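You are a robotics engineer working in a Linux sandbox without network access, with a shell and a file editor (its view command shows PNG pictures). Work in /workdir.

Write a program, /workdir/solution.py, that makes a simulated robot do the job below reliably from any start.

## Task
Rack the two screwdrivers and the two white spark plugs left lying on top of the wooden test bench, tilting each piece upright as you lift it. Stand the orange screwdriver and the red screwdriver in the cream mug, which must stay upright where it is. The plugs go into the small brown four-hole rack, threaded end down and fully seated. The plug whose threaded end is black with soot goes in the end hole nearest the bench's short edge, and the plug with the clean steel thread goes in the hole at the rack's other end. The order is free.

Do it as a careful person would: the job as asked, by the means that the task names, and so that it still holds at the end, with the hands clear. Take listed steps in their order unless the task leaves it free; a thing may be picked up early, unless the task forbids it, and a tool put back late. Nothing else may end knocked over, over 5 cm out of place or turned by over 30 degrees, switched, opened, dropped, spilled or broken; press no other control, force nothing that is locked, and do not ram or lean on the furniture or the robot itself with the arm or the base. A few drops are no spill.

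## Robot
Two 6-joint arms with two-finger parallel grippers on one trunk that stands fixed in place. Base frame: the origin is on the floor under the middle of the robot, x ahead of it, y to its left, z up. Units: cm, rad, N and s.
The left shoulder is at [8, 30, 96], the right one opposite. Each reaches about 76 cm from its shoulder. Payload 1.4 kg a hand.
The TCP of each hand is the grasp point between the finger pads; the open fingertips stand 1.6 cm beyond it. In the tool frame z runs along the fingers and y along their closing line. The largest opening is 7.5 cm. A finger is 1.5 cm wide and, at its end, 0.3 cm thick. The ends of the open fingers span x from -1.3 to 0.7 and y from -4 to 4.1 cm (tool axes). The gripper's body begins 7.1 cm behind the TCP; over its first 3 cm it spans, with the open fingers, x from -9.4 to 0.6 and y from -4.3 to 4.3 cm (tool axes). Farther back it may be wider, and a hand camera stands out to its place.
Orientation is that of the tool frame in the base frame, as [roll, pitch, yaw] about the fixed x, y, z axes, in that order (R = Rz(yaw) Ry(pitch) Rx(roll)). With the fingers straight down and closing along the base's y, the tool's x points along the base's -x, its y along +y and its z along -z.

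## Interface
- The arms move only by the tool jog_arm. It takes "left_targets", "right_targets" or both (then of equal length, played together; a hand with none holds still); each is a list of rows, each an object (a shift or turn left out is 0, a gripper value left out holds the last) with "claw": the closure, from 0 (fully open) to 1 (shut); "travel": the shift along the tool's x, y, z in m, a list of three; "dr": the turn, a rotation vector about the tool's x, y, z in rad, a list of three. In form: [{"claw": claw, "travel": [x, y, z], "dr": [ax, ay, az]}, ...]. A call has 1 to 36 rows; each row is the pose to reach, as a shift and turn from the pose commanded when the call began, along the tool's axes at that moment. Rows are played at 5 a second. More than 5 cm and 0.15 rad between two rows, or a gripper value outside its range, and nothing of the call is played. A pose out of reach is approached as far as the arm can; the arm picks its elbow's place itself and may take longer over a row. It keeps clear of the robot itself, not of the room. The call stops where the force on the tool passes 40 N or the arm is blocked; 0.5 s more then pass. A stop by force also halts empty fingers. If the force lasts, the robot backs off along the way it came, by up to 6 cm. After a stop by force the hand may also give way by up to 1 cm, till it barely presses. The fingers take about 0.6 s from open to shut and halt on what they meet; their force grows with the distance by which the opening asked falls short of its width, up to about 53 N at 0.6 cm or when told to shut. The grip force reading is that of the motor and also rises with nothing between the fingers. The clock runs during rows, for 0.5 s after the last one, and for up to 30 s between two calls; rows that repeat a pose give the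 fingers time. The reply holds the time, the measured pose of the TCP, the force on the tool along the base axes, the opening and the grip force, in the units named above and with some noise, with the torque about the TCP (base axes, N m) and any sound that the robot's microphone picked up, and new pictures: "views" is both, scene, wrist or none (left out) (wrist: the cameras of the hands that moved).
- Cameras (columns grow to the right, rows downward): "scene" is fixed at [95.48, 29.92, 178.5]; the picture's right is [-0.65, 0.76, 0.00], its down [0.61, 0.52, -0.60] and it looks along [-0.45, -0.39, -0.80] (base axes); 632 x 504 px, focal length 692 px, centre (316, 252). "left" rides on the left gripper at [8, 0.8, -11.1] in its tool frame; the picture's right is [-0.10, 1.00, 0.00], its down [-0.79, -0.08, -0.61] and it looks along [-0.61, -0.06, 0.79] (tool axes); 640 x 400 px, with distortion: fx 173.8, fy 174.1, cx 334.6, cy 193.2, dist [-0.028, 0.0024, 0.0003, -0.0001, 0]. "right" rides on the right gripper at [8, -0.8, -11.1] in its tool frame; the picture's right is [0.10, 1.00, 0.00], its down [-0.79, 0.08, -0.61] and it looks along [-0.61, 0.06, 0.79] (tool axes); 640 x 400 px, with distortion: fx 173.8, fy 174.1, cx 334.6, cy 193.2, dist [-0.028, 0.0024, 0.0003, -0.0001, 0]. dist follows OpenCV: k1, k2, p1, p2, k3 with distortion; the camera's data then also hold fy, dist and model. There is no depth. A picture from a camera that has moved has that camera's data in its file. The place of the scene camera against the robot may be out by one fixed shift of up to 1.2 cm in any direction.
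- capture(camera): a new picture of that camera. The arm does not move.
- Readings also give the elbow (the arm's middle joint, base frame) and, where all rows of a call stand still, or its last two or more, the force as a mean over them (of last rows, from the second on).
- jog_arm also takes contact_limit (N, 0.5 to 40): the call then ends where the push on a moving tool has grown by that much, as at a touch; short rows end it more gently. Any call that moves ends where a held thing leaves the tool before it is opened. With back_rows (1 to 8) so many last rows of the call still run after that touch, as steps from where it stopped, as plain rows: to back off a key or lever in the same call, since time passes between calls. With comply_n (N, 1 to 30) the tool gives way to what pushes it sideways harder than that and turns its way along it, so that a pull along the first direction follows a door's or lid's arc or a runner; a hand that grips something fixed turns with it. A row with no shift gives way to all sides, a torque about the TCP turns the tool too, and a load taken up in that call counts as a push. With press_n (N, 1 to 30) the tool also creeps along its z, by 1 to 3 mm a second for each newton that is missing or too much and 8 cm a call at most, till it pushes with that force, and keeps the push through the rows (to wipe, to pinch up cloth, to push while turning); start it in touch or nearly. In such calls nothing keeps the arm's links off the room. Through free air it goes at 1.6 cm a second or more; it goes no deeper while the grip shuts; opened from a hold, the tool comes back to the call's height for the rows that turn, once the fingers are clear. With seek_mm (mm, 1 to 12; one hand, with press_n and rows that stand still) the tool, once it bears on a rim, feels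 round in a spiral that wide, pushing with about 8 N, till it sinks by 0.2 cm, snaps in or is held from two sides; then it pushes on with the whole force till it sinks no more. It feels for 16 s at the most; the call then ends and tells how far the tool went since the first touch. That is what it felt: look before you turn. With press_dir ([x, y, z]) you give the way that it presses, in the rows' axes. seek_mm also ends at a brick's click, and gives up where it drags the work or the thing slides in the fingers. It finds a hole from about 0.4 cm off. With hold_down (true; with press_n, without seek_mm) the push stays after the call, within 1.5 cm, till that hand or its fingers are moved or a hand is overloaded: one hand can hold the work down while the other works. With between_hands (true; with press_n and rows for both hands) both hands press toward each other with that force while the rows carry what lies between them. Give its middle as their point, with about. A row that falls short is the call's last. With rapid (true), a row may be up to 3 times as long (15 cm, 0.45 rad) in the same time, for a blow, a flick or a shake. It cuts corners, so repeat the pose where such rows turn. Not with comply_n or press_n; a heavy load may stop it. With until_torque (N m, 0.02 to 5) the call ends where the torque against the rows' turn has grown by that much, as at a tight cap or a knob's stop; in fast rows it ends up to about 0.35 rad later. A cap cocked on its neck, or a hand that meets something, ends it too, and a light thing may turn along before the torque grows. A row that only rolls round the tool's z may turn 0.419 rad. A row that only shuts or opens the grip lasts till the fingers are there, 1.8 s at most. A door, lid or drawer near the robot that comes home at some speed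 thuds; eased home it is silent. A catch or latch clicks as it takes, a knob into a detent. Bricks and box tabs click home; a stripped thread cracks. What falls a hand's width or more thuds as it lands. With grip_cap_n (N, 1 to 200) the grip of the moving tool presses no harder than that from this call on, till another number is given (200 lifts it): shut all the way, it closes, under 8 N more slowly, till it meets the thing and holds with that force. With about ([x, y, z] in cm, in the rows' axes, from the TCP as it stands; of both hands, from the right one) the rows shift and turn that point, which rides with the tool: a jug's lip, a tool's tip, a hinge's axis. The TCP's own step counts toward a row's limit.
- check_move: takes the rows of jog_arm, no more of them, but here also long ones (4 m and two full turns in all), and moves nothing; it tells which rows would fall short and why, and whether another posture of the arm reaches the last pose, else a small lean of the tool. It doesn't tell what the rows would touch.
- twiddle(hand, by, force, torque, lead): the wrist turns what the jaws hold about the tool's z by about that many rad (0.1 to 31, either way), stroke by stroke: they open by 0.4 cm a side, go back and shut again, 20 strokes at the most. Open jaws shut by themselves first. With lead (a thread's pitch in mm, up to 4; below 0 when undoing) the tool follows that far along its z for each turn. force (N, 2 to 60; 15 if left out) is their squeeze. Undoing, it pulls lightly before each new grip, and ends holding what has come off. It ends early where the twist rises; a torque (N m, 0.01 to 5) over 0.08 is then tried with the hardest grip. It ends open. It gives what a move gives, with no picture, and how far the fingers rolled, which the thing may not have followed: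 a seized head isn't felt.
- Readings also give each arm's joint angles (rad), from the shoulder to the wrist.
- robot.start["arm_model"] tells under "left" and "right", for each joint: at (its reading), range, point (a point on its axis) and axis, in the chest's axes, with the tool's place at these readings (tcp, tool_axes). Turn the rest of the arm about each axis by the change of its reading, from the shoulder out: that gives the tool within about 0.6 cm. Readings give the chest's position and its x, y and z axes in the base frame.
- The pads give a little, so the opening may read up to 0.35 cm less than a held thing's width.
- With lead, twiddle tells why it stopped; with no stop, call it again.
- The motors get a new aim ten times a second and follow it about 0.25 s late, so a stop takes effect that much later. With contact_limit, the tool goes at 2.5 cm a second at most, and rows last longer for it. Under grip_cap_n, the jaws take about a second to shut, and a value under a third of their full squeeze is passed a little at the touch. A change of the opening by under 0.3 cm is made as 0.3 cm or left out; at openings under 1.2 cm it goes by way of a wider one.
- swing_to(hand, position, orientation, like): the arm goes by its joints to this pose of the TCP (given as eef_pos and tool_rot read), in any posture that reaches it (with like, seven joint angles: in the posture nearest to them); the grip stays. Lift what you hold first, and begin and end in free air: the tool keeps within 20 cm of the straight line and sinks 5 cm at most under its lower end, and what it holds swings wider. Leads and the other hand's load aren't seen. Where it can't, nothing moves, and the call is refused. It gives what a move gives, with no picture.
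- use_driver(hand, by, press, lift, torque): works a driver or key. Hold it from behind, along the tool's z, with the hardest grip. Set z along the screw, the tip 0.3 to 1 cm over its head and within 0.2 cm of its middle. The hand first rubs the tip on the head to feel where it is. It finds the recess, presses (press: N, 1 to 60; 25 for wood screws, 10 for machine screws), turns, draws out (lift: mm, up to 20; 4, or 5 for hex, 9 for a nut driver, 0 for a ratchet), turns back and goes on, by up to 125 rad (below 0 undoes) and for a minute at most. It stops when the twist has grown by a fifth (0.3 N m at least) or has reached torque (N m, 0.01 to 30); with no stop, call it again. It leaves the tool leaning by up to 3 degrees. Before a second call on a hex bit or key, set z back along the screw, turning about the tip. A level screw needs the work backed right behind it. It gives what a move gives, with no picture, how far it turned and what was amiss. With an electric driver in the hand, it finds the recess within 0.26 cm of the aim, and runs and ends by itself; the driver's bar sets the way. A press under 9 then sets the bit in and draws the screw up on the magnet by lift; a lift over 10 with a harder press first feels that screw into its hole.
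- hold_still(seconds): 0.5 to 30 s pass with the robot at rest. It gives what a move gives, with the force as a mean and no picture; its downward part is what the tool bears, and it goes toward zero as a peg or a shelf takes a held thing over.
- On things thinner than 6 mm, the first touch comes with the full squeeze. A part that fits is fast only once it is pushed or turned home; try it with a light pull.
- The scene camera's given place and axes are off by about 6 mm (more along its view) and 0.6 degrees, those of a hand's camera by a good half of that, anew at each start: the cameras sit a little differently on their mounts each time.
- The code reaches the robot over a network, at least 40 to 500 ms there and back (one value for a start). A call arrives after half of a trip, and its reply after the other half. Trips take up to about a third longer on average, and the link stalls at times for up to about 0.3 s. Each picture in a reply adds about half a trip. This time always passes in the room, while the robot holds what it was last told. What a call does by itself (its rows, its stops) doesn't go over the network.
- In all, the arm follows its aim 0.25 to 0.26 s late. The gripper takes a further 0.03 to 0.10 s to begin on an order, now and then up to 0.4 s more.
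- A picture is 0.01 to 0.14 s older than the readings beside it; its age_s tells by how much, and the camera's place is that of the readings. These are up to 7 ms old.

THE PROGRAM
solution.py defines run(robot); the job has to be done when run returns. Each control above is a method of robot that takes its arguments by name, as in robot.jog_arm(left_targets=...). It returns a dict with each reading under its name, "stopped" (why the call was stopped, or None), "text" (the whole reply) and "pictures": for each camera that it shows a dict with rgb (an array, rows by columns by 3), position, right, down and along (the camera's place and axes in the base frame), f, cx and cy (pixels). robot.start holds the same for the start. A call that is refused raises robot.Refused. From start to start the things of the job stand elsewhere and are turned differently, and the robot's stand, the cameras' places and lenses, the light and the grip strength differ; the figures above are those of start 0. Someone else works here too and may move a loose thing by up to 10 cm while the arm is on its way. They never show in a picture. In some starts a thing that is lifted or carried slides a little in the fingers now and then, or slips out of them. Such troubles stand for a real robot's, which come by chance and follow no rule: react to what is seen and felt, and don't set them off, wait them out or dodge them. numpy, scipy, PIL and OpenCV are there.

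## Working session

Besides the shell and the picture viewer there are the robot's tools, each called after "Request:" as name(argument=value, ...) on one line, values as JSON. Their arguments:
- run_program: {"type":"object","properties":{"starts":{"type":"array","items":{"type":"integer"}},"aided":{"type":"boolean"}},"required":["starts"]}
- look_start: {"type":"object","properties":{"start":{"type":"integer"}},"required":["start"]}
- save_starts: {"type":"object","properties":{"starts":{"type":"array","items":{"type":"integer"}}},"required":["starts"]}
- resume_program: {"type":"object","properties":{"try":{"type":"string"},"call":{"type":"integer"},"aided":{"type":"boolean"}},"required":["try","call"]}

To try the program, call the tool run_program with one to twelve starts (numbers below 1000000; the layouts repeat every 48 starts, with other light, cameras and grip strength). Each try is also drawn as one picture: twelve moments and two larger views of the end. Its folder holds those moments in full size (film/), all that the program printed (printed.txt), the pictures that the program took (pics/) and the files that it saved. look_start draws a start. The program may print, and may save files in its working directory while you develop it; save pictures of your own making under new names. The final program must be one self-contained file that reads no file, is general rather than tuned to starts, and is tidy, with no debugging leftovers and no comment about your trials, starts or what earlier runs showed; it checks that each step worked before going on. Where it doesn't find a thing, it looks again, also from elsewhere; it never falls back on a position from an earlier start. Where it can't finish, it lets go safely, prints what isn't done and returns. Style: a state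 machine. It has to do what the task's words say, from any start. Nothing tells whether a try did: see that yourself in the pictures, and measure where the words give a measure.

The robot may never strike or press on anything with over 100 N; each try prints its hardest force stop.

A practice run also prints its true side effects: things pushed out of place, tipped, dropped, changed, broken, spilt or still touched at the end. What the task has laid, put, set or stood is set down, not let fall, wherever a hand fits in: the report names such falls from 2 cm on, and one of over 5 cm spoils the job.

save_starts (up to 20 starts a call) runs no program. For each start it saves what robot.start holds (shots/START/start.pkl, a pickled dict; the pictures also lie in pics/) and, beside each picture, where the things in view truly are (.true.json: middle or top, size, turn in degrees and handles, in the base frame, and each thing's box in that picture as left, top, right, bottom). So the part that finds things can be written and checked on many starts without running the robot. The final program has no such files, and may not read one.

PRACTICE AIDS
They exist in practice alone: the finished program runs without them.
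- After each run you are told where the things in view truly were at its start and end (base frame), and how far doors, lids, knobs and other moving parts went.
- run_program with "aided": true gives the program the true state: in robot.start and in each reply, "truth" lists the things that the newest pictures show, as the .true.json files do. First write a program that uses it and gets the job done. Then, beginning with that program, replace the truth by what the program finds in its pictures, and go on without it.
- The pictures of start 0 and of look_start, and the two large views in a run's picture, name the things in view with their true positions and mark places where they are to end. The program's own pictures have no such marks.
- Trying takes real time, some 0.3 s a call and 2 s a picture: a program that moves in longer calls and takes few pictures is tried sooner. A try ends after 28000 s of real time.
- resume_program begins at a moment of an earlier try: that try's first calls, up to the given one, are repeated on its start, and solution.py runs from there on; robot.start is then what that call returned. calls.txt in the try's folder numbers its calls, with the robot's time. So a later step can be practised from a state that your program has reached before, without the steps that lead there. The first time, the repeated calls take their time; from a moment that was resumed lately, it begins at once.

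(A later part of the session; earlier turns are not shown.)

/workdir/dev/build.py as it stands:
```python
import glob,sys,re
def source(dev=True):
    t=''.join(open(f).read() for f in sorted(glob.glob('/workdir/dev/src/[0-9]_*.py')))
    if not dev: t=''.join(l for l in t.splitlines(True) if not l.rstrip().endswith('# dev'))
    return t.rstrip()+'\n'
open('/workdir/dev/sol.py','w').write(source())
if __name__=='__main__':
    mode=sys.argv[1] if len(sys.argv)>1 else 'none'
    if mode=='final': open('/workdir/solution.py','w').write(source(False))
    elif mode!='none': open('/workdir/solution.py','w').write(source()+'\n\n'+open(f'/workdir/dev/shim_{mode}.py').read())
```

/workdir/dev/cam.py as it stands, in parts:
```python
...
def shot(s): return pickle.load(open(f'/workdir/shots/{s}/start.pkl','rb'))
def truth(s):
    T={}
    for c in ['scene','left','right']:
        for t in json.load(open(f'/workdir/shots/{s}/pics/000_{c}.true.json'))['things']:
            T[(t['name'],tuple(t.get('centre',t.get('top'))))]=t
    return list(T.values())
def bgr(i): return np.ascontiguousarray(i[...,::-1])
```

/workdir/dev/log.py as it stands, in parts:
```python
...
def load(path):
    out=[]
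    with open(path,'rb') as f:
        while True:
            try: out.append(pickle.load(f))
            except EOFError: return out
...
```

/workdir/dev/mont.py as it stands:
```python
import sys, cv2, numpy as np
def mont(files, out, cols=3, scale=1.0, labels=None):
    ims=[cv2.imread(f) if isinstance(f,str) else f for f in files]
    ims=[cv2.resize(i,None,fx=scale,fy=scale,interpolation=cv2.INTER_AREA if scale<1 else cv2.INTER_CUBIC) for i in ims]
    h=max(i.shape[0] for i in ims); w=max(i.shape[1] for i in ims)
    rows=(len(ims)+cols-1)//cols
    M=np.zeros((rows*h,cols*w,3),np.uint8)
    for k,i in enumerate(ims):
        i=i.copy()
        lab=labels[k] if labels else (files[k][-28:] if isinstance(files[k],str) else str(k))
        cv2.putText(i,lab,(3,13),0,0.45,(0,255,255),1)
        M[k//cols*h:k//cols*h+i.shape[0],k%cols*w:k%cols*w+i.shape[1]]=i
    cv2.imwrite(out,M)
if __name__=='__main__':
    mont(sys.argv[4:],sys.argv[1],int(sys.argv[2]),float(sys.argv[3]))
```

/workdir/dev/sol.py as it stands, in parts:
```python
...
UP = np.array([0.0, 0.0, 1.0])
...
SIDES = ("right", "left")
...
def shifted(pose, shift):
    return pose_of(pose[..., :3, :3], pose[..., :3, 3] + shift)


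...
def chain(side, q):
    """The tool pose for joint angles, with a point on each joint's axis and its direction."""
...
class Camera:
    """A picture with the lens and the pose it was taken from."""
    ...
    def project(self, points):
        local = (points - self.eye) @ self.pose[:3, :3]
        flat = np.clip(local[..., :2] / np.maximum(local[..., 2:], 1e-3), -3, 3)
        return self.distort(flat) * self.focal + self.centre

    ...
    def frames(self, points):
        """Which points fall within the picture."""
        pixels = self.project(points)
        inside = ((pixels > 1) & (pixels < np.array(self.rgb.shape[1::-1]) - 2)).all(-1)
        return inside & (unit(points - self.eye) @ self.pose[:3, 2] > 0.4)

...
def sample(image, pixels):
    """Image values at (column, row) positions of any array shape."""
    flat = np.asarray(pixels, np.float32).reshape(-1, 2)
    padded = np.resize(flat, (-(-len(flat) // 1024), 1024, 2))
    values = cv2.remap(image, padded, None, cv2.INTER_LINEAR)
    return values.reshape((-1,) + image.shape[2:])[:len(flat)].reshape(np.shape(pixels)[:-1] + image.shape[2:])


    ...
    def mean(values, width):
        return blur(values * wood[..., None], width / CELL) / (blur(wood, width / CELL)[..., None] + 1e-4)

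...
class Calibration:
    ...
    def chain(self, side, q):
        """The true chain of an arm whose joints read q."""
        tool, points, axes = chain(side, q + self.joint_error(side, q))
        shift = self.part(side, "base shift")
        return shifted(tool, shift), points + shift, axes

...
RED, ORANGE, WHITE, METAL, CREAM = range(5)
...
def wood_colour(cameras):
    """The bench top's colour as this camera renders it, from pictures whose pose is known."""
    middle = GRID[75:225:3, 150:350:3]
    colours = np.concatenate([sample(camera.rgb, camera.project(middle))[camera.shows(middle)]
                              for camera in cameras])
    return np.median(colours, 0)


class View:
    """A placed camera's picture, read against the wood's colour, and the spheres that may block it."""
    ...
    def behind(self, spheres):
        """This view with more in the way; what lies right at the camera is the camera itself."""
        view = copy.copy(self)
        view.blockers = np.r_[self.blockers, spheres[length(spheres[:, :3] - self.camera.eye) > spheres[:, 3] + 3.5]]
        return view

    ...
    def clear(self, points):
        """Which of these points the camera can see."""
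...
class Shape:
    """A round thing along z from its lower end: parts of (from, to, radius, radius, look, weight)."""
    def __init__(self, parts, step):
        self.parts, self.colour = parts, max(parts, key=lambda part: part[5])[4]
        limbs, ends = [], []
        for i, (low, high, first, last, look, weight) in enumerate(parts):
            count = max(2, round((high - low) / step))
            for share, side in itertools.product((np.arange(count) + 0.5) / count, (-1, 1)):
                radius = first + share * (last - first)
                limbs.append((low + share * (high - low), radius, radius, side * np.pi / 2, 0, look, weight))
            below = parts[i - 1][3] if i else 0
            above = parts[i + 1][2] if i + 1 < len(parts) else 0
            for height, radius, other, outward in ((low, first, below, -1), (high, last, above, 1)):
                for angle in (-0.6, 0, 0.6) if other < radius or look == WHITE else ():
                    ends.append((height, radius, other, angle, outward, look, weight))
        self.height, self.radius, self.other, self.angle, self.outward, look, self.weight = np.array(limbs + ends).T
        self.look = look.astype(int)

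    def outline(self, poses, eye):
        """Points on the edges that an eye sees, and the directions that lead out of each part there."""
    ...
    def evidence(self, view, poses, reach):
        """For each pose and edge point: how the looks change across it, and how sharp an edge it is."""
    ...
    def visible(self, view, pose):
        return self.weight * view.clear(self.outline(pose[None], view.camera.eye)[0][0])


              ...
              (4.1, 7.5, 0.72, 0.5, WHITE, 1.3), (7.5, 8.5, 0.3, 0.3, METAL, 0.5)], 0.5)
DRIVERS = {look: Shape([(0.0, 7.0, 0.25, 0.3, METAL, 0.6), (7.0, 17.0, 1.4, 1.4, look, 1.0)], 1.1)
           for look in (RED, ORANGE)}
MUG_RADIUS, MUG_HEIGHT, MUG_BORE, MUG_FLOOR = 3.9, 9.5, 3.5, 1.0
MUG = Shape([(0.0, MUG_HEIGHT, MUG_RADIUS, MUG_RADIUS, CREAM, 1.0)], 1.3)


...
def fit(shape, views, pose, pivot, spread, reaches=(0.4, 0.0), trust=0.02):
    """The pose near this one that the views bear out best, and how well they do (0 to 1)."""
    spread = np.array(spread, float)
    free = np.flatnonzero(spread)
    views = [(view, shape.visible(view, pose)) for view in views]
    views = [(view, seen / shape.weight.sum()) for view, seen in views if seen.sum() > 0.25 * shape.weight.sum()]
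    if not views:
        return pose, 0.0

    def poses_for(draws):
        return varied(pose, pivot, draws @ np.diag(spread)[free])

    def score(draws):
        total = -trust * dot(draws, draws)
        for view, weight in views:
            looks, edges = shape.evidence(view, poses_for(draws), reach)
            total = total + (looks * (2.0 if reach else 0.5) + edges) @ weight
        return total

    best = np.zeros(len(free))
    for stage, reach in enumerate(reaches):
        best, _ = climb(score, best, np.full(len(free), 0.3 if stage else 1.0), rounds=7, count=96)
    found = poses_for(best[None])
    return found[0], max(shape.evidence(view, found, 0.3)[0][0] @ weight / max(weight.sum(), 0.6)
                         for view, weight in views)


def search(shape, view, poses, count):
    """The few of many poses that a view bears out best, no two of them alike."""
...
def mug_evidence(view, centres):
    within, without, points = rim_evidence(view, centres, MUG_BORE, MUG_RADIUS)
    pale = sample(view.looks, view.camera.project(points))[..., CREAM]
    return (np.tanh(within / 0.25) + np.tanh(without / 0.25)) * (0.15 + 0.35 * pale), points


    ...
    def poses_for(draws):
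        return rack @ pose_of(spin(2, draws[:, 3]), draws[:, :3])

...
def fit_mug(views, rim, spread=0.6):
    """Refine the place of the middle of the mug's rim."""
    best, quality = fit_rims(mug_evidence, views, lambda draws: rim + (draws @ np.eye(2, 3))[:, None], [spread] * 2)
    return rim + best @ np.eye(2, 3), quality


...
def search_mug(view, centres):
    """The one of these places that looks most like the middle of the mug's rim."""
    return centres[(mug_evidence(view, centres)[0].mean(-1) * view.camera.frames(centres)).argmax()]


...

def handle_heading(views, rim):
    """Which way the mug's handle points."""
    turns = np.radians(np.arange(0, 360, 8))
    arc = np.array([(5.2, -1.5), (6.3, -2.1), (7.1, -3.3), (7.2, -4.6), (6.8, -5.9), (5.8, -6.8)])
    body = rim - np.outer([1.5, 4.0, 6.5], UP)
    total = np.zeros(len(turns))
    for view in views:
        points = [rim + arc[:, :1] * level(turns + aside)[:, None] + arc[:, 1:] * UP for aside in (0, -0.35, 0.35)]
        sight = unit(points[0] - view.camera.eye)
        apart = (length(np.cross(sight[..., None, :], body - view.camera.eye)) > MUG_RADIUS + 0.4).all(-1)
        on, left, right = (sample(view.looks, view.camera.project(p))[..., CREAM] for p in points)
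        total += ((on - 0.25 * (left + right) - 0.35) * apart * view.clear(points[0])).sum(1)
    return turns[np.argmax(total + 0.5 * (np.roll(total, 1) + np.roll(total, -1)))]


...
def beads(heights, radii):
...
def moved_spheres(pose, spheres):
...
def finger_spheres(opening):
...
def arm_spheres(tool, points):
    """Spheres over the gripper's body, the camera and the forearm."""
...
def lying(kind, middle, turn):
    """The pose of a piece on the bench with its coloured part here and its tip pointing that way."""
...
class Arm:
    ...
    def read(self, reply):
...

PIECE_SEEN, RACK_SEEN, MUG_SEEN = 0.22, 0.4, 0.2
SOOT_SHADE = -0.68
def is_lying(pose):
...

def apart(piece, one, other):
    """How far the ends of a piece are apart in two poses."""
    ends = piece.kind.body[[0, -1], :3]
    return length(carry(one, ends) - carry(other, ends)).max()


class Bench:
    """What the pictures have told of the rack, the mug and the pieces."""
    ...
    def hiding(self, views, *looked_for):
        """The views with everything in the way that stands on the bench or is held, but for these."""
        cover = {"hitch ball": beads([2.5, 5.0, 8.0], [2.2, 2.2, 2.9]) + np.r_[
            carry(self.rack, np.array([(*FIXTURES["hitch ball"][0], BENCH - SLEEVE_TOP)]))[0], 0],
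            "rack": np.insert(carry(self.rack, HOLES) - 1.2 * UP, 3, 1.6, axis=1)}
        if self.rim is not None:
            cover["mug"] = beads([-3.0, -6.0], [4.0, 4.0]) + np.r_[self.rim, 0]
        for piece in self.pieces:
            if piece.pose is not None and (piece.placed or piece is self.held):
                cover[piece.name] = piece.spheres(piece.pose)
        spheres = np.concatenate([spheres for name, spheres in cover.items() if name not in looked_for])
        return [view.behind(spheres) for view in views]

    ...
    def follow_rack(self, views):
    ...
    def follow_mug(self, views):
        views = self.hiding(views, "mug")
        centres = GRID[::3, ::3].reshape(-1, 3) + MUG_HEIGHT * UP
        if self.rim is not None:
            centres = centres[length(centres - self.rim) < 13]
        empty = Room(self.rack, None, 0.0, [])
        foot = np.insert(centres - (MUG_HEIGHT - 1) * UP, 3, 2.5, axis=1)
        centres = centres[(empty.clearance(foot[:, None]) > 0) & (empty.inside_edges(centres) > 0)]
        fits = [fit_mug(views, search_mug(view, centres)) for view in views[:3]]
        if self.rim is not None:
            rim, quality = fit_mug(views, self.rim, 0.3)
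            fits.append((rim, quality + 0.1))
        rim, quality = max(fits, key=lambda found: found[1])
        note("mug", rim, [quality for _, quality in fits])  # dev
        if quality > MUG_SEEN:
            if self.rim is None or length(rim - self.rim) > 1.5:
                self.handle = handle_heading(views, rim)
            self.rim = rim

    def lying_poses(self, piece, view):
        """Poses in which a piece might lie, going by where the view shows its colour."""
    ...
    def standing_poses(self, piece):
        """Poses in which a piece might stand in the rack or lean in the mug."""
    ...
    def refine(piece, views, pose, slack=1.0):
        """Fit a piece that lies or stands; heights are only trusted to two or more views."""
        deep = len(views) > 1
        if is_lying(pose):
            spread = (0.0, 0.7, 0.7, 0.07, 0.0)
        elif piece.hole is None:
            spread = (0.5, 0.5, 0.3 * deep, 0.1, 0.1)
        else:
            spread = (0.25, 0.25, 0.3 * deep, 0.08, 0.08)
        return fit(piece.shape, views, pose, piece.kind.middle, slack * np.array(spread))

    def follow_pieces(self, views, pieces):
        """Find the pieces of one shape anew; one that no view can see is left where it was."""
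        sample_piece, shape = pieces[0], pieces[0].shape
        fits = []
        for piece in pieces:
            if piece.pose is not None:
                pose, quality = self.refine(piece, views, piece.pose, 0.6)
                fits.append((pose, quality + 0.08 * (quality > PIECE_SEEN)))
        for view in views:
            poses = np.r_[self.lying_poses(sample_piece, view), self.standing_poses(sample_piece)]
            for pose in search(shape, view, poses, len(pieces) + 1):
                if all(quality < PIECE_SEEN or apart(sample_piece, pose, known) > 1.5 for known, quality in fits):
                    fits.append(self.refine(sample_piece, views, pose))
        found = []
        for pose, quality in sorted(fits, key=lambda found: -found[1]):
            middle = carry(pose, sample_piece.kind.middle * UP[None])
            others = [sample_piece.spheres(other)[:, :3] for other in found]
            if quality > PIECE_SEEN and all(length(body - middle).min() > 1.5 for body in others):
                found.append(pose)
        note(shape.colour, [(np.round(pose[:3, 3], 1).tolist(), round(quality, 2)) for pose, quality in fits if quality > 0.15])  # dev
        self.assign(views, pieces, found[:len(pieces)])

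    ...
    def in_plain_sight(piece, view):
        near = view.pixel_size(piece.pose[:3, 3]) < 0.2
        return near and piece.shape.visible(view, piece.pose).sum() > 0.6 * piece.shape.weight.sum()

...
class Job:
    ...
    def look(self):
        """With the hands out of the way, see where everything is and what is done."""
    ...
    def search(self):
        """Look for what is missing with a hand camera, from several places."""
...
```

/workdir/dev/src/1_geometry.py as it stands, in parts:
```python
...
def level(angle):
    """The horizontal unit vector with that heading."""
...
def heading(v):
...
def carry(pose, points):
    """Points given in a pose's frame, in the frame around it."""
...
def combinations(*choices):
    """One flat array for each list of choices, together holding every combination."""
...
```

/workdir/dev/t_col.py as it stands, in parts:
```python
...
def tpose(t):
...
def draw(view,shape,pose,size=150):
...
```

```bash
cd /workdir/dev; cat > t_disc.py <<'E'
import build,time,sys,pickle
from sol import *
import sol
sol.note=lambda *a: 0
from cam import truth,shot
from t_col import tpose,draw
from mont import mont
np.set_printoptions(suppress=True,linewidth=200,precision=2,legacy='1.25')
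out=[];ims=[];lab=[]
for s in range(36):
    st=shot(s); c=Camera('scene',st['pictures']['scene']); v=View(c,wood_colour([c]))
    for side in SIDES:
        tool,pts,_=chain(side,np.delete(st[side+'_joint angles'],2)); v=v.behind(np.r_[arm_spheres(tool,pts),moved_spheres(tool,finger_spheres(7.5))])
    T=truth(s); g=lambda n:[tpose(t) for t in T if n in t['name']]
    b=Bench(); b.follow_rack([v]); f=[t for t in T if t['name']=='fouled spark plug'][0]; off=b.rack[:3,3]-np.array(f['centre'])-[4.5,16.1,0]; off[2]=0
    b.rim=fit_mug([v],g('mug')[0][:3,3]+MUG_HEIGHT*UP+off,1.0)[0]; b.handle=handle_heading([v],b.rim)
    w=b.hiding([v])[0]
    for p,n in zip(b.pieces[:3],['screwdriver']*2+['spark plug']):
        for pose in search(p.shape,w,np.r_[b.lying_poses(p,w),b.standing_poses(p)],5):
            pose,q=b.refine(p,[w],pose); e=min(apart(p,pose,shifted(x,off)) for x in g(n))
            lk,ed=[a[0] for a in p.shape.evidence(w,pose[None],0.3)]; ed0=p.shape.evidence(w,pose[None],0.0)[1][0]; vis=p.shape.visible(w,pose)
            part=np.array([[lo-1e-6<=h<=hi+1e-6 and k==p.shape.look[i] for i,h in enumerate(p.shape.height)] for lo,hi,_,_,k,_ in p.shape.parts])*vis
            m=lambda a:part@a/np.maximum(part.sum(1),1e-3)
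            out.append((s,n,e,q,m(lk),m(ed0),vis.sum()/p.shape.weight.sum(),ed0@vis/vis.sum()))
            if (e>2 and q>0.38 and n!='screwdriver') or (e<2 and q<0.42) or (2<e<8 and q>0.3 and n=='screwdriver'): ims.append(draw(w,p.shape,pose)); lab.append('%d %.2f e%.0f'%(s,q,e))
pickle.dump(out,open('disc.pkl','wb')); mont(ims[:40],'m1.png',10,1.0,lab)
for n in ('screwdriver','spark plug'):
    for good in (1,0):
        A=np.array([np.r_[o[3],o[7],o[6],o[4],o[5]] for o in out if o[1]==n and (o[2]<2)==good and o[3]>0.2]); print(n,good,len(A)); print(np.percentile(A,[0,5,50,95,100],axis=0))
E
python t_disc.py
```

```text
Traceback (most recent call last):
  File "/workdir/dev/t_disc.py", line 20, in <module>
    pose,q=b.refine(p,[w],pose); e=min(apart(p,pose,shifted(x,off)) for x in g(n))
                                                                             ~^^^
  File "/workdir/dev/t_disc.py", line 14, in <lambda>
    T=truth(s); g=lambda n:[tpose(t) for t in T if n in t['name']]
                            ~~~~~^^^
  File "/workdir/dev/t_col.py", line 7, in tpose
    c=np.array(t['centre'],float); n=t['name']; yaw=np.radians(t['yaw'])
                                                               ~^^^^^^^
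KeyError: 'yaw'
```

```bash
cd /workdir/dev; sed -i "s/if n in t\['name'\]\]/if n in t['name'] and 'yaw' in t and 'centre' in t]/" t_disc.py; python t_disc.py
```

```text
screwdriver 1 140
[[ 0.31  0.9   0.76 -0.03  0.42  0.59  0.76]
 [ 0.5   1.02  1.    0.12  0.58  0.79  0.95]
 [ 0.69  1.17  1.    0.52  0.76  1.23  1.17]
 [ 0.86  1.42  1.    0.9   0.89  1.96  1.42]
 [ 0.89  1.6   1.    0.98  0.94  2.32  1.58]]
screwdriver 0 207
[[ 0.2   0.49  0.48 -0.19  0.14  0.    0.57]
 [ 0.23  0.66  0.88 -0.04  0.31  0.18  0.71]
 [ 0.52  0.89  1.    0.    0.7   0.34  1.07]
 [ 0.64  1.15  1.    0.14  0.88  0.86  1.41]
 [ 0.74  1.33  1.    0.47  0.97  1.43  1.54]]
spark plug 1 72
[[0.4  1.32 1.   0.13 0.02 0.05 0.47 0.19 0.44 0.44 0.57 1.59 0.47]
 [0.43 1.35 1.   0.17 0.15 0.13 0.56 0.26 0.71 0.52 0.72 1.71 0.69]
 [0.57 1.49 1.   0.39 0.28 0.27 0.69 0.77 0.99 0.88 1.09 1.94 1.39]
 [0.66 1.64 1.   0.68 0.48 0.42 0.84 0.98 1.53 1.26 1.47 2.12 2.24]
 [0.73 1.75 1.   0.73 0.54 0.44 0.91 1.   1.59 1.44 1.62 2.28 2.36]]
spark plug 0 105
[[ 0.2   0.73  0.33 -0.14 -0.2  -0.15  0.02 -0.48  0.    0.    0.    0.91  0.  ]
 [ 0.24  0.84  0.49 -0.01  0.   -0.07  0.16 -0.01  0.18  0.22  0.34  1.06  0.36]
 [ 0.32  1.14  1.    0.23  0.25  0.16  0.41  0.24  0.85  0.78  0.73  1.45  0.76]
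 [ 0.44  1.38  1.    0.52  0.43  0.38  0.75  0.71  1.35  1.26  1.13  1.79  1.61]
 [ 0.63  1.5   1.    1.    0.98  0.67  0.83  0.95  1.67  2.19  1.57  1.86  2.01]]
```

View /workdir/dev/m1.png

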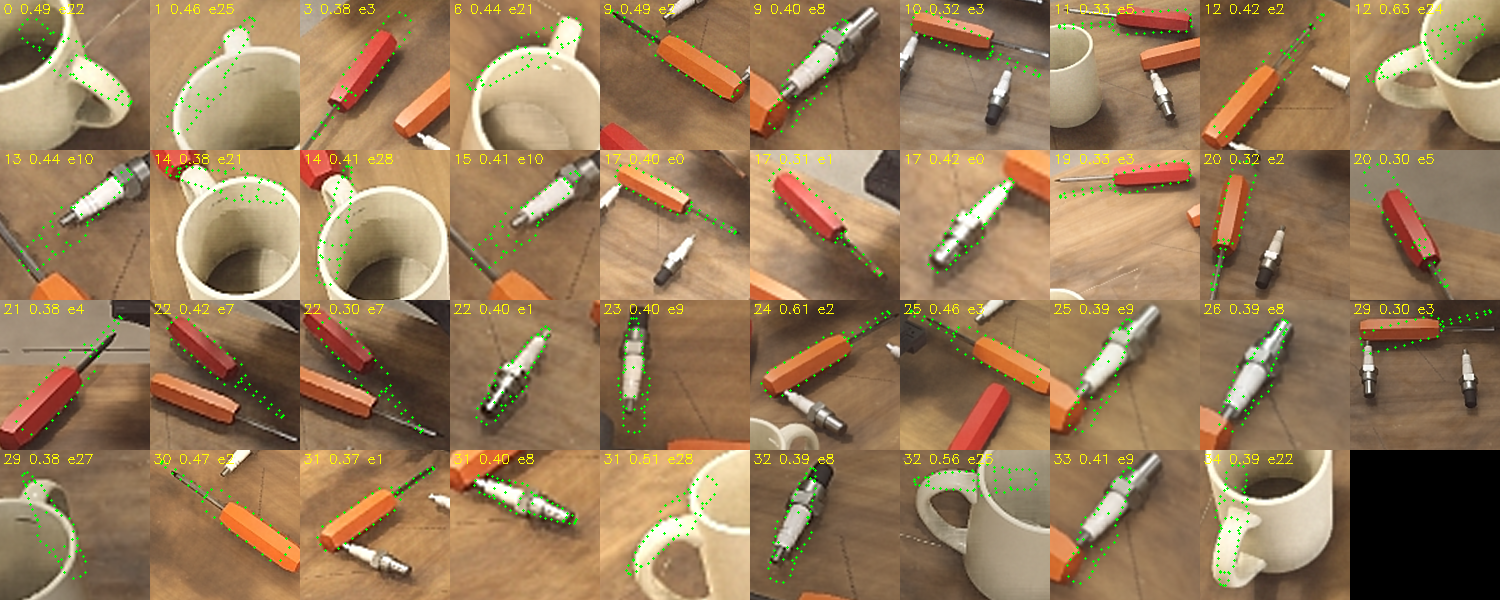

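```bash
cd /workdir/dev; python - <<'E'
import pickle,numpy as np
out=pickle.load(open('disc.pkl','rb'))
np.set_printoptions(suppress=True,linewidth=200,precision=2,legacy='1.25')
for n,W in(('screwdriver',np.array([7.2,24.])),('spark plug',np.array([11,7,6,24,3.5]))):
  for name,f in [('looks',lambda o:o[3]),('l+.3e',lambda o:o[3]+.3*o[7]),('l+e',lambda o:(o[3]+o[7])/2),('mean parts',lambda o:(o[4].mean()+.4*o[5].mean())),('geo',lambda o:np.exp(np.log(np.maximum(o[4]+.4*o[5],.05)).mean())),('geoW',lambda o:np.exp(np.log(np.maximum(o[4]+.4*o[5],.05))@W/W.sum()))]:
    t=[];fl=[];mar=[]
    for s in range(36):
        O=[o for o in out if o[0]==s and o[1]==n and o[6]>0.6]
        T=sorted([f(o) for o in O if o[2]<1.5])[::-1]; F=[f(o) for o in O if o[2]>6]
        if len(T)>1 and F: t.append(T[1]); fl.append(max(F)); mar.append(T[1]-max(F))
    print(n,name,'true',np.percentile(t,[0,10,50]),'false',np.percentile(fl,[50,90,100]),'margin',np.sort(mar)[:4])
E
```

```text
screwdriver looks true [0.31 0.59 0.71] false [0.6  0.66 0.68] margin [-0.02  0.01  0.01  0.02]
screwdriver l+.3e true [0.61 0.93 1.09] false [0.9  0.97 0.99] margin [0.02 0.02 0.05 0.07]
screwdriver l+e true [0.66 0.85 0.96] false [0.82 0.87 0.93] margin [-0.02  0.03  0.03  0.03]
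screwdriver mean parts true [0.62 1.03 1.21] false [0.73 0.79 0.95] margin [0.12 0.2  0.2  0.22]
screwdriver geo true [0.59 1.   1.19] false [0.45 0.56 0.94] margin [0.19 0.2  0.23 0.37]
screwdriver geoW true [0.7  1.04 1.21] false [0.78 0.85 1.04] margin [0.12 0.17 0.2  0.23]
spark plug looks true [0.4  0.44 0.54] false [0.37 0.43 0.51] margin [0.02 0.03 0.07 0.08]
spark plug l+.3e true [0.83 0.87 0.99] false [0.73 0.79 0.91] margin [0.09 0.1  0.12 0.13]
spark plug l+e true [0.88 0.94 1.  ] false [0.8  0.86 0.95] margin [0.07 0.07 0.1  0.1 ]
spark plug mean parts true [0.82 0.87 0.95] false [0.7  0.87 0.95] margin [-0.02  0.03  0.03  0.06]
spark plug geo true [0.7  0.77 0.86] false [0.67 0.82 0.87] margin [-0.04 -0.01  0.03  0.04]
spark plug geoW true [0.82 0.9  1.01] false [0.76 0.86 0.94] margin [0.03 0.06 0.08 0.09]
```

```bash
cd /workdir/dev; cat > ed.py <<'E'
def sub(p,a,b):
    import glob
    p=glob.glob('/workdir/dev/src/%s_*'%p)[0]; t=open(p).read(); assert t.count(a)==1,(p,a,t.count(a)); open(p,'w').write(t.replace(a,b))
E
python - <<'E'
from ed import sub
sub(3,'''limbs.append((low + share * (high - low), radius, radius, side * np.pi / 2, 0, look, weight))''','''limbs.append((low + share * (high - low), radius, radius, side * np.pi / 2, 0, look, weight, i))''')
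sub(3,'''ends.append((height, radius, other, angle, outward, look, weight))''','''ends.append((height, radius, other, angle, outward, look, weight, i))''')
sub(3,'''        self.height, self.radius, self.other, self.angle, self.outward, look, self.weight = np.array(limbs + ends).T
        self.look = look.astype(int)
''','''        self.height, self.radius, self.other, self.angle, self.outward, look, self.weight, part = np.array(limbs + ends).T
        self.look, self.in_part = look.astype(int), part == np.arange(len(parts))[:, None]
''')
sub(3,'''        return self.weight * view.clear(self.outline(pose[None], view.camera.eye)[0][0])
''','''        """The edge points' shares of the whole outline, 0 for those that are hidden."""
        return self.weight / self.weight.sum() * view.clear(self.outline(pose[None], view.camera.eye)[0][0])

    def quality(self, view, pose, seen):
        """How well all the parts in sight stand out: about 1 for the thing itself."""
        clues = self.evidence(view, pose[None], 0.3)[0][0] + 0.4 * self.evidence(view, pose[None], 0.0)[1][0]
        shares = self.in_part @ seen
        parts = self.in_part @ (seen * clues) / np.maximum(shares, 1e-6)
        return np.exp(np.log(np.maximum(parts, 0.05)) @ shares / shares.sum())
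''')
sub(3,'''Shape([(0.0, 7.0, 0.25, 0.3, METAL, 0.6)''','''Shape([(0.0, 7.0, 0.25, 0.3, METAL, 0.9)''')
sub(3,'''MUG = Shape([(0.0, MUG_HEIGHT, MUG_RADIUS, MUG_RADIUS, CREAM, 1.0)], 1.3)
''','''HANDLE_ARC = np.array([(5.2, -1.5), (6.3, -2.1), (7.1, -3.3), (7.2, -4.6), (6.8, -5.9), (5.8, -6.8)])
''')
sub(3,'''    arc = np.array([(5.2, -1.5), (6.3, -2.1), (7.1, -3.3), (7.2, -4.6), (6.8, -5.9), (5.8, -6.8)])
''','')
sub(3,'''points = [rim + arc[:, :1] * level(turns + aside)[:, None] + arc[:, 1:] * UP for aside in (0, -0.35, 0.35)]''','''points = [handle_points(rim, turns + aside) for aside in (0, -0.35, 0.35)]''')
sub(3,'''def handle_heading(''','''def handle_points(rim, turn):
    return rim + HANDLE_ARC[:, :1] * level(turn)[..., None, :] + HANDLE_ARC[:, 1:] * UP


def handle_heading(''')
sub(3,'''and how well they do (0 to 1)."""
    spread = np.array(spread, float)''','''and its quality."""
    spread = np.array(spread, float)''')
sub(3,'''    views = [(view, seen / shape.weight.sum()) for view, seen in views if seen.sum() > 0.25 * shape.weight.sum()]
''','''    views = [(view, seen) for view, seen in views if seen.sum() > 0.25]
''')
sub(3,'''    found = poses_for(best[None])
    return found[0], max(shape.evidence(view, found, 0.3)[0][0] @ weight / max(weight.sum(), 0.6)
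                         for view, weight in views)
''','''    found = poses_for(best[None])[0]
    quality = sum(shape.quality(view, found, seen) * seen.sum() for view, seen in views)
    return found, quality / max(sum(seen.sum() for _, seen in views), 0.55)
''')
sub(3,'''    return centres[(mug_evidence(view, centres)[0].mean(-1) * view.camera.frames(centres)).argmax()]
''','''    body = centres[:, None] - np.outer([2.0, 4.0, 6.0, 8.0], UP)
    cream = sample(view.looks, view.camera.project(body))[..., CREAM].mean(1) * view.camera.frames(centres)
    likely = np.argsort(-cream)[:3000]
    return centres[likely][(mug_evidence(view, centres[likely])[0].mean(-1) * (0.5 + cream[likely])).argmax()]
''')
sub(6,'PIECE_SEEN, RACK_SEEN, MUG_SEEN = 0.22, 0.4, 0.2','PIECE_SEEN, RACK_SEEN, MUG_SEEN = 0.5, 0.4, 0.2')
sub(6,'GRID[::3, ::3].reshape','GRID[::2, ::2].reshape')
sub(6,'''            cover["mug"] = beads([-3.0, -6.0], [4.0, 4.0]) + np.r_[self.rim, 0]
''','''            lip = self.rim + 3.4 * level(np.arange(14) * np.pi / 7) - 0.5 * UP
            cover["mug"] = np.r_[beads([-3.4, -6.0], [4.0, 4.0]) + np.r_[self.rim, 0], np.insert(lip, 3, 1.1, axis=1),
                                 np.insert(handle_points(self.rim, self.handle), 3, 1.2, axis=1)]
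''')
sub(6,'''            for pose in search(shape, view, poses, len(pieces) + 1):
                if all(quality < PIECE_SEEN or apart(sample_piece, pose, known) > 1.5 for known, quality in fits):
''','''            poses = search(shape, view, poses, len(pieces) + 1)
            poses += [reversed_pose(sample_piece.kind, pose) for pose in poses if is_lying(pose)]
            for pose in poses:
                if all(quality < 0.8 or apart(sample_piece, pose, known) > 2.0 for known, quality in fits):
''')
sub(6,'''def apart(''','''def reversed_pose(kind, pose):
    """A lying piece's pose turned end for end about its coloured part."""
    return lying(kind, carry(pose, kind.middle * UP[None])[0], heading(pose[:3, 2]))


def apart(''')
sub(6,'spread = (0.0, 0.7, 0.7, 0.07, 0.0)','spread = (0.0, 0.6, 0.7, 0.1, 0.0)')
sub(6,'quality + 0.08 * (quality > PIECE_SEEN)','quality + 0.1 * (quality > PIECE_SEEN)')
sub(6,'if quality > 0.15])','if quality > 0.4])')
sub(6,'piece.shape.visible(view, piece.pose).sum() > 0.6 * piece.shape.weight.sum()','piece.shape.visible(view, piece.pose).sum() > 0.6')
E
python t_bench.py $(seq 0 35)
```

```text
Traceback (most recent call last):
  File "/workdir/dev/t_bench.py", line 16, in <module>
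    print(s,e,'mug',round(length(b.rim[:2]-g('mug')[0][:2,3]),1),'%.1f %.1fs'%(t1-t,t2-t1),[[q for _,q in a[1]] for a in LOG[:6] if a[0] in(0,1,2)])
                                 ~~~~~^^^^
TypeError: 'NoneType' object is not subscriptable
```

```bash
cd /workdir/dev; cat > /tmp/m.py <<'E'
import sys; sys.path.insert(0,'/workdir/dev')
import build
from sol import *
import sol
sol.note=lambda *a: 0
from cam import truth,shot,bgr
from t_col import tpose
from mont import mont
np.set_printoptions(suppress=True,linewidth=200,precision=2,legacy='1.25')
ims=[]
for s in range(36):
    st=shot(s); c=Camera('scene',st['pictures']['scene']); v=View(c,wood_colour([c]))
    m=[tpose(t) for t in truth(s) if t['name']=='mug'][0][:3,3]+MUG_HEIGHT*UP
    rim,q=fit_mug([v],m,1.2)
    if s%6==0 or s in(2,35):
        px=c.project(rim).astype(int); a=np.pad(v.looks[...,CREAM],80)[px[1]+20:px[1]+160,px[0]+10:px[0]+150]; b=np.pad(c.rgb,((80,80),(80,80),(0,0)))[px[1]+20:px[1]+160,px[0]+10:px[0]+150]
        ims.append(np.vstack([bgr(b).astype(np.uint8),np.dstack([a*255]*3).astype(np.uint8)]))
    print(s,round(q,2),sample(v.looks,c.project(rim-np.outer([2,4,6,8],UP)))[:,CREAM],end=' | ')
mont(ims,'m1.png',8,1.2)
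E
python /tmp/m.py
```

```text
0 0.87 [0.   0.   0.   0.94] | 1 0.63 [0.09 0.   1.   1.  ] | 2 0.8 [0.71 0.11 1.   0.99] | 3 0.67 [0. 0. 0. 1.] | 4 0.91 [0.61 1.   1.   1.  ] | 5 0.85 [0. 0. 0. 1.] | 6 0.78 [1.   1.   1.   0.21] | 7 0.65 [0.58 0.18 0.83 0.8 ] | 8 0.74 [1. 1. 1. 1.] | 9 0.32 [1. 1. 1. 1.] | 10 0.56 [0.63 0.86 0.89 0.74] | 11 0.15 [0.65 0.59 0.86 0.76] | 12 0.87 [0. 0. 0. 1.] | 13 0.8 [1. 1. 1. 1.] | 14 0.74 [0.   0.   0.   0.56] | 15 0.58 [1. 1. 1. 1.] | 16 0.1 [1. 1. 1. 1.] | 17 0.64 [0.7  0.81 0.75 0.71] | 18 0.82 [0.38 0.35 1.   1.  ] | 19 0.54 [0.47 0.   1.   1.  ] | 20 0.05 [0.53 0.93 0.92 0.74] | 21 0.68 [0.72 1.   0.93 0.84] | 22 0.86 [0.74 0.94 0.82 0.88] | 23 0.86 [1. 1. 1. 1.] | 24 0.36 [0.86 1.   0.96 0.9 ] | 25 0.69 [1. 1. 1. 1.] | 26 0.54 [1. 1. 1. 1.] | 27 0.67 [0.63 1.   0.76 0.57] | 28 0.88 [1.   0.68 1.   0.99] | 29 0.73 [0.4 0.3 1.  1. ] | 30 0.76 [1. 1. 1. 1.] | 31 0.11 [1.   1.   0.93 0.87] | 32 0.02 [0.87 0.91 0.84 0.86] | 33 0.03 [1. 1. 1. 1.] | 34 0.84 [0.11 0.   1.   1.  ] | 35 0.91 [0. 0. 0. 0.] | 
```

View /workdir/dev/m1.png

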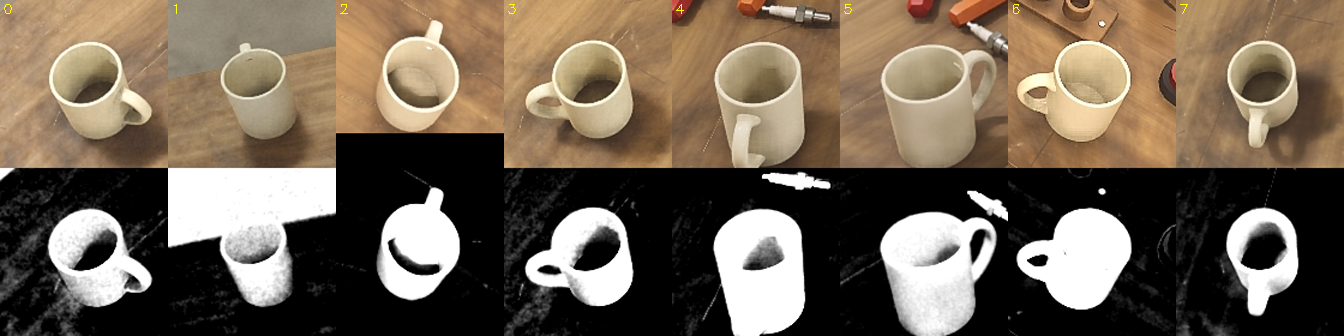

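```bash
cd /workdir/dev; python - <<'E'
from ed import sub
sub(3,'''    body = centres[:, None] - np.outer([2.0, 4.0, 6.0, 8.0], UP)
    cream = sample(view.looks, view.camera.project(body))[..., CREAM].mean(1) * view.camera.frames(centres)
    likely = np.argsort(-cream)[:3000]
    return centres[likely][(mug_evidence(view, centres[likely])[0].mean(-1) * (0.5 + cream[likely])).argmax()]
''','''    around, down = combinations([-0.8, 0.0, 0.8], [1.5, 4.0, 6.5])
    wall = centres[:, None] + MUG_RADIUS * level(heading(view.camera.eye - centres)[:, None] + around) - down[:, None] * UP
    cream = sample(view.looks, view.camera.project(wall))[..., CREAM].mean(1) * view.camera.frames(centres)
    likely = cream >= 0.3 * cream.max()
    return centres[likely][(mug_evidence(view, centres[likely])[0].mean(-1) * (0.5 + cream[likely])).argmax()]
''')
E
python t_bench.py $(seq 0 35)
```

```text
0 [1.6, 1.5, 1.5, 1.4] mug 1.5 2.4 1.3s [[1.19, 0.6, 0.6], [0.98, 0.52, 0.52], [1.15, 1.06, 0.55, 0.55, 0.71]]
1 [1.1, 1.1, 1.1, 1.3] mug 0.7 2.4 1.3s [[1.1, 0.58, 0.58], [0.67, 1.14, 0.67], [1.11, 1.04, 0.6, 0.61, 0.6]]
2 [1.4, 1.6, 1.6, 1.5] mug 1.4 2.6 1.3s [[1.16, 0.58, 0.61], [0.44, 1.04, 0.44], [1.1, 0.8, 1.15, 0.8, 0.76]]
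3 [0.7, 0.3, 0.5, 0.6] mug 0.3 2.0 0.7s [[0.99, 0.55, 0.55], [0.93, 0.49, 0.5], [1.1, 0.99, 0.73, 0.55, 0.71, 1.01]]
4 [2.1, 2.2, 2.2, 2.2] mug 2.0 1.6 0.6s [[1.11, 0.56, 0.56], [1.07, 0.53, 0.53], [0.92, 1.07, 0.89, 0.44]]
5 [1.2, 1.5, 1.2, 1.3] mug 1.2 1.7 0.7s [[0.99, 0.61, 0.61], [1.26, 0.54, 0.54], [1.21, 1.17, 0.84, 0.79, 0.7, 1.19]]
6 [0.9, 0.7, 0.7, 0.7] mug 0.6 1.7 1.2s [[1.1, 0.56, 0.56], [1.38, 0.51, 0.51], [1.07, 1.07, 0.74, 0.68, 0.74]]
7 [2.0, 2.1, 1.7, 1.6] mug 1.6 2.3 1.2s [[1.13, 0.64, 0.64], [1.12], [1.13, 1.05, 0.81, 0.63, 0.73]]
8 [1.2, 1.1, 1.3, 1.4] mug 1.1 2.0 1.1s [[1.07, 0.56, 0.56], [1.2, 0.52, 0.52], [1.25, 1.09, 0.84, 0.8]]
9 [0.3, 0.2, 0.5, 0.4] mug 0.5 1.9 1.0s [[1.11, 0.59, 0.59], [1.14, 0.82], [1.13, 1.26, 0.83, 0.82]]
10 [0.7, 0.7, 0.6, 0.9] mug 0.3 2.4 0.8s [[1.2, 0.57, 0.57], [1.18, 0.5, 0.5], [1.1, 0.96, 0.66, 0.47, 0.76]]
11 [2.6, 2.8, 2.7, 2.6] mug 2.6 2.0 0.6s [[1.15, 0.74, 0.74], [1.25, 0.48, 0.48], [1.01, 0.9, 0.68, 0.68]]
12 [0.6, 0.5, 0.5, 0.6] mug 0.2 1.8 0.8s [[1.02, 0.55, 0.55], [0.56, 1.11, 0.56], [1.04, 1.08, 0.74, 0.73, 0.66, 1.04]]
13 [0.9, 1.0, 0.9, 1.1] mug 0.7 1.4 0.8s [[1.37, 0.64, 0.64], [0.6, 1.41, 0.6], [1.28, 1.13, 0.74, 0.66, 0.64]]
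14 [1.0, 23.1, 1.3, 1.2] mug 1.0 1.5 0.7s [[0.56, 1.25, 0.56], [1.29, 1.17], [1.27, 1.2, 0.69, 0.45]]
15 [1.6, 1.3, 1.8, 1.8] mug 1.6 1.3 0.6s [[1.04, 0.62, 0.62], [1.13, 0.56, 0.56], [1.14, 1.21, 0.57, 0.68, 0.69, 0.53]]
16 [1.9, 1.9, 1.7, 1.8] mug 1.5 1.7 0.9s [[1.22, 0.55, 0.55], [1.21, 0.52, 0.52], [1.16, 1.13, 0.72, 0.65, 0.72]]
17 [1.7, 1.6, 1.5, 1.6] mug 1.6 2.1 1.0s [[0.48, 0.82, 0.49, 0.52], [0.65, 0.45, 0.44, 0.64], [0.95, 0.96, 0.8, 0.68]]
18 [1.2, 0.8, 1.0, 0.9] mug 0.7 1.6 0.8s [[1.21, 0.52, 0.54, 1.21], [1.14, 0.49, 0.49], [1.12, 1.09, 0.79, 0.7, 0.61, 1.11]]
19 [1.9, 2.1, 1.7, 1.6] mug 1.8 1.4 0.9s [[0.52, 0.85, 0.52], [1.17, 0.46, 0.46], [0.87, 0.99, 0.78, 0.64, 0.56]]
20 [2.1, 2.5, 1.8, 1.6] mug 2.2 2.0 0.7s [[1.25, 0.71, 0.71], [1.02], [1.05, 0.93, 0.46, 0.46, 0.86]]
21 [0.8, 1.3, 1.1, 0.9] mug 1.1 1.6 1.1s [[1.35, 0.58, 0.58], [0.73, 0.57, 0.57, 0.73], [0.94, 1.1, 0.79, 0.77]]
22 [1.0, 1.0, 1.0, 0.8] mug 1.2 2.0 0.7s [[1.15, 0.59, 0.59, 1.15], [0.47, 0.85, 0.44], [0.94, 0.86, 1.02, 0.72]]
23 [2.3, 2.2, 2.2, 2.3] mug 2.3 1.8 0.9s [[1.14, 0.56, 0.56], [0.68, 1.19, 0.52], [1.08, 1.13, 0.76, 0.83, 0.77]]
24 [3.3, 3.7, 2.7, 2.9] mug 2.3 2.1 1.1s [[1.08, 0.91, 1.08], [0.61, 1.24, 0.61], [1.08, 1.03, 0.83, 0.68, 0.82]]
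25 [1.0, 1.1, 0.9, 1.1] mug 0.8 2.2 0.8s [[0.56, 0.85, 0.56], [1.31, 0.49, 0.49], [1.17, 1.11, 0.69, 0.75, 0.72]]
26 [1.6, 1.3, 1.3, 1.3] mug 1.7 1.8 0.7s [[1.18, 0.6, 0.57, 1.19], [1.27, 0.49, 0.49], [1.13, 1.24, 0.89, 0.81]]
27 [2.5, 2.7, 2.2, 2.2] mug 2.2 1.7 0.8s [[1.35, 0.85], [0.53, 1.33, 0.53], [1.16, 0.79, 1.0, 0.51, 0.8]]
28 [0.9, 0.8, 1.4, 1.0] mug 0.9 1.9 0.9s [[1.56, 0.65, 0.65], [0.8, 0.76, 1.34], [1.06, 0.93, 0.75, 0.75, 0.59]]
29 [1.0, 1.1, 0.8, 0.6] mug 1.2 1.8 0.8s [[1.34, 0.68, 0.68], [1.08, 0.55, 0.55], [1.26, 1.12, 0.81, 0.44]]
30 [0.6, 0.6, 1.1, 0.8] mug 0.5 1.7 0.8s [[0.58, 1.21, 0.58], [1.25, 0.52, 0.52], [0.99, 1.18, 0.45, 0.77, 0.71, 0.49]]
31 [3.5, 3.6, 2.8, 3.1] mug 2.4 1.8 0.7s [[0.85, 0.57, 0.57], [0.57, 1.25, 0.57], [1.13, 1.11, 0.97, 0.72, 1.13]]
32 [1.4, 1.7, 1.7, 1.9] mug 1.2 1.8 0.7s [[1.22, 0.59, 0.59], [0.45, 1.25, 0.45], [1.21, 1.13, 0.83, 0.87]]
33 [1.5, 1.6, 1.4, 1.4] mug 1.3 2.1 1.3s [[1.12, 0.57, 0.57], [1.37, 0.9, 1.08, 1.08], [1.2, 1.08, 0.72, 0.72, 0.75]]
34 [0.6, 0.8, 1.1, 0.9] mug 0.9 2.2 1.2s [[1.07, 0.55, 0.55], [0.52, 1.23, 0.52], [1.12, 1.09, 0.72, 0.71, 0.63, 1.12]]
35 [2.3, 2.4, 2.2, 2.3] mug 2.1 1.8 0.7s [[1.04, 0.52, 0.52], [1.27, 0.51, 0.51], [1.19, 1.18, 0.59, 0.53, 0.69]]
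```

```bash
cd /workdir/dev; python - <<'E'
from ed import sub
sub(6,'''            poses = np.r_[self.lying_poses(sample_piece, view), self.standing_poses(sample_piece)]
''','''            poses = self.lying_poses(sample_piece, view)
            if any(piece.tries for piece in pieces):
                poses = np.r_[poses, self.standing_poses(sample_piece)]
''')
E
python t_bench.py 14; python build.py dev
```

```text
14 [1.0, 23.1, 1.3, 1.2] mug 1.0 1.8 0.7s [[0.56, 1.25, 0.56], [1.29, 1.17], [1.27, 1.2, 0.69, 0.45]]
```

Request:
run_program(starts=[0], aided=true)

```text
start 0: the program ran to its end; ended at 748 s after 307 calls; force stops 0; side effects: none; picture: runs/006_start0/film.png
truly, at the start (base frame, cm): spare spark plug middle [57.0, -11.0, 87.0], turned 1.0 degrees; fourth plug rack hole top [64.5, 7.0, 87.2], turned 0.0 degrees; short screwdriver middle [49.6, -16.5, 87.3], turned 88.0 degrees; mug middle [78.5, -12.6, 90.7], turned 107.0 degrees; short screwdriver middle [52.8, -28.6, 87.3], turned 140.0 degrees; fouled spark plug middle [45.0, -9.1, 87.0], turned 0.0 degrees; first plug rack hole top [49.5, 7.0, 87.2], turned 0.0 degrees; plug tester blast button middle [51.0, 27.2, 91.2], slid to -0.0 (shut 0.0, open 0.5); plug tester power switch middle [59.0, 25.9, 90.0], turned to -0.0 degrees (shut 0.0, open 50.0); plug tester spark button middle [67.0, 27.2, 91.2], slid to -0.0 (shut 0.0, open 0.5); hitch ball middle [72.0, 18.0, 91.4], turned 0.0 degrees
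truly, at the end (base frame, cm): spare spark plug middle [46.8, -26.0, 87.0], turned 164.0 degrees; fourth plug rack hole top [64.5, 7.0, 87.2], turned 0.0 degrees; short screwdriver middle [78.8, -16.1, 94.6], turned 27.0 degrees; mug middle [78.5, -12.6, 90.7], turned 107.0 degrees; short screwdriver middle [79.5, -13.2, 94.2], turned 159.0 degrees; fouled spark plug middle [49.9, 6.4, 91.3], turned -170.0 degrees; first plug rack hole top [49.5, 7.0, 87.2], turned 0.0 degrees; plug tester blast button middle [51.0, 27.2, 91.2], slid to -0.0 (shut 0.0, open 0.5); plug tester power switch middle [59.0, 25.9, 90.0], turned to -0.0 degrees (shut 0.0, open 50.0); plug tester spark button middle [67.0, 27.2, 91.2], slid to -0.0 (shut 0.0, open 0.5)
truly, parts that move: plug tester blast button slides from 0 (shut) to 5 (open) mm: -0 at the start, -0 to -0 on the way, -0 at the end; plug tester power switch turns from 0 (shut) to 50 (open) degrees: -0 at the start, -0 to -0 on the way, -0 at the end; plug tester spark button slides from 0 (shut) to 5 (open) mm: -0 at the start, -0 to -0 on the way, -0 at the end; lamp tester power switch turns from 0 (shut) to 50 (open) degrees: -0 at the start, -0 to -0 on the way, -0 at the end; lamp tester circuit dial turns from 0 (shut) to 135 (open) degrees: 0 at the start, 0 to 0 on the way, 0 at the end
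carry was interrupted: stopped in row 11 (right hand): the held thing left the tool; the commanded pose is now the measured one
carry was interrupted: stopped in row 6 (right hand): the held thing left the tool; the commanded pose is now the measured one
grip was interrupted: stopped in row 6 (right hand): the held thing left the tool; the commanded pose is now the measured one
grip was interrupted: stopped in row 5 (right hand): the held thing left the tool; the commanded pose is now the measured one
Not done: clean plug
```

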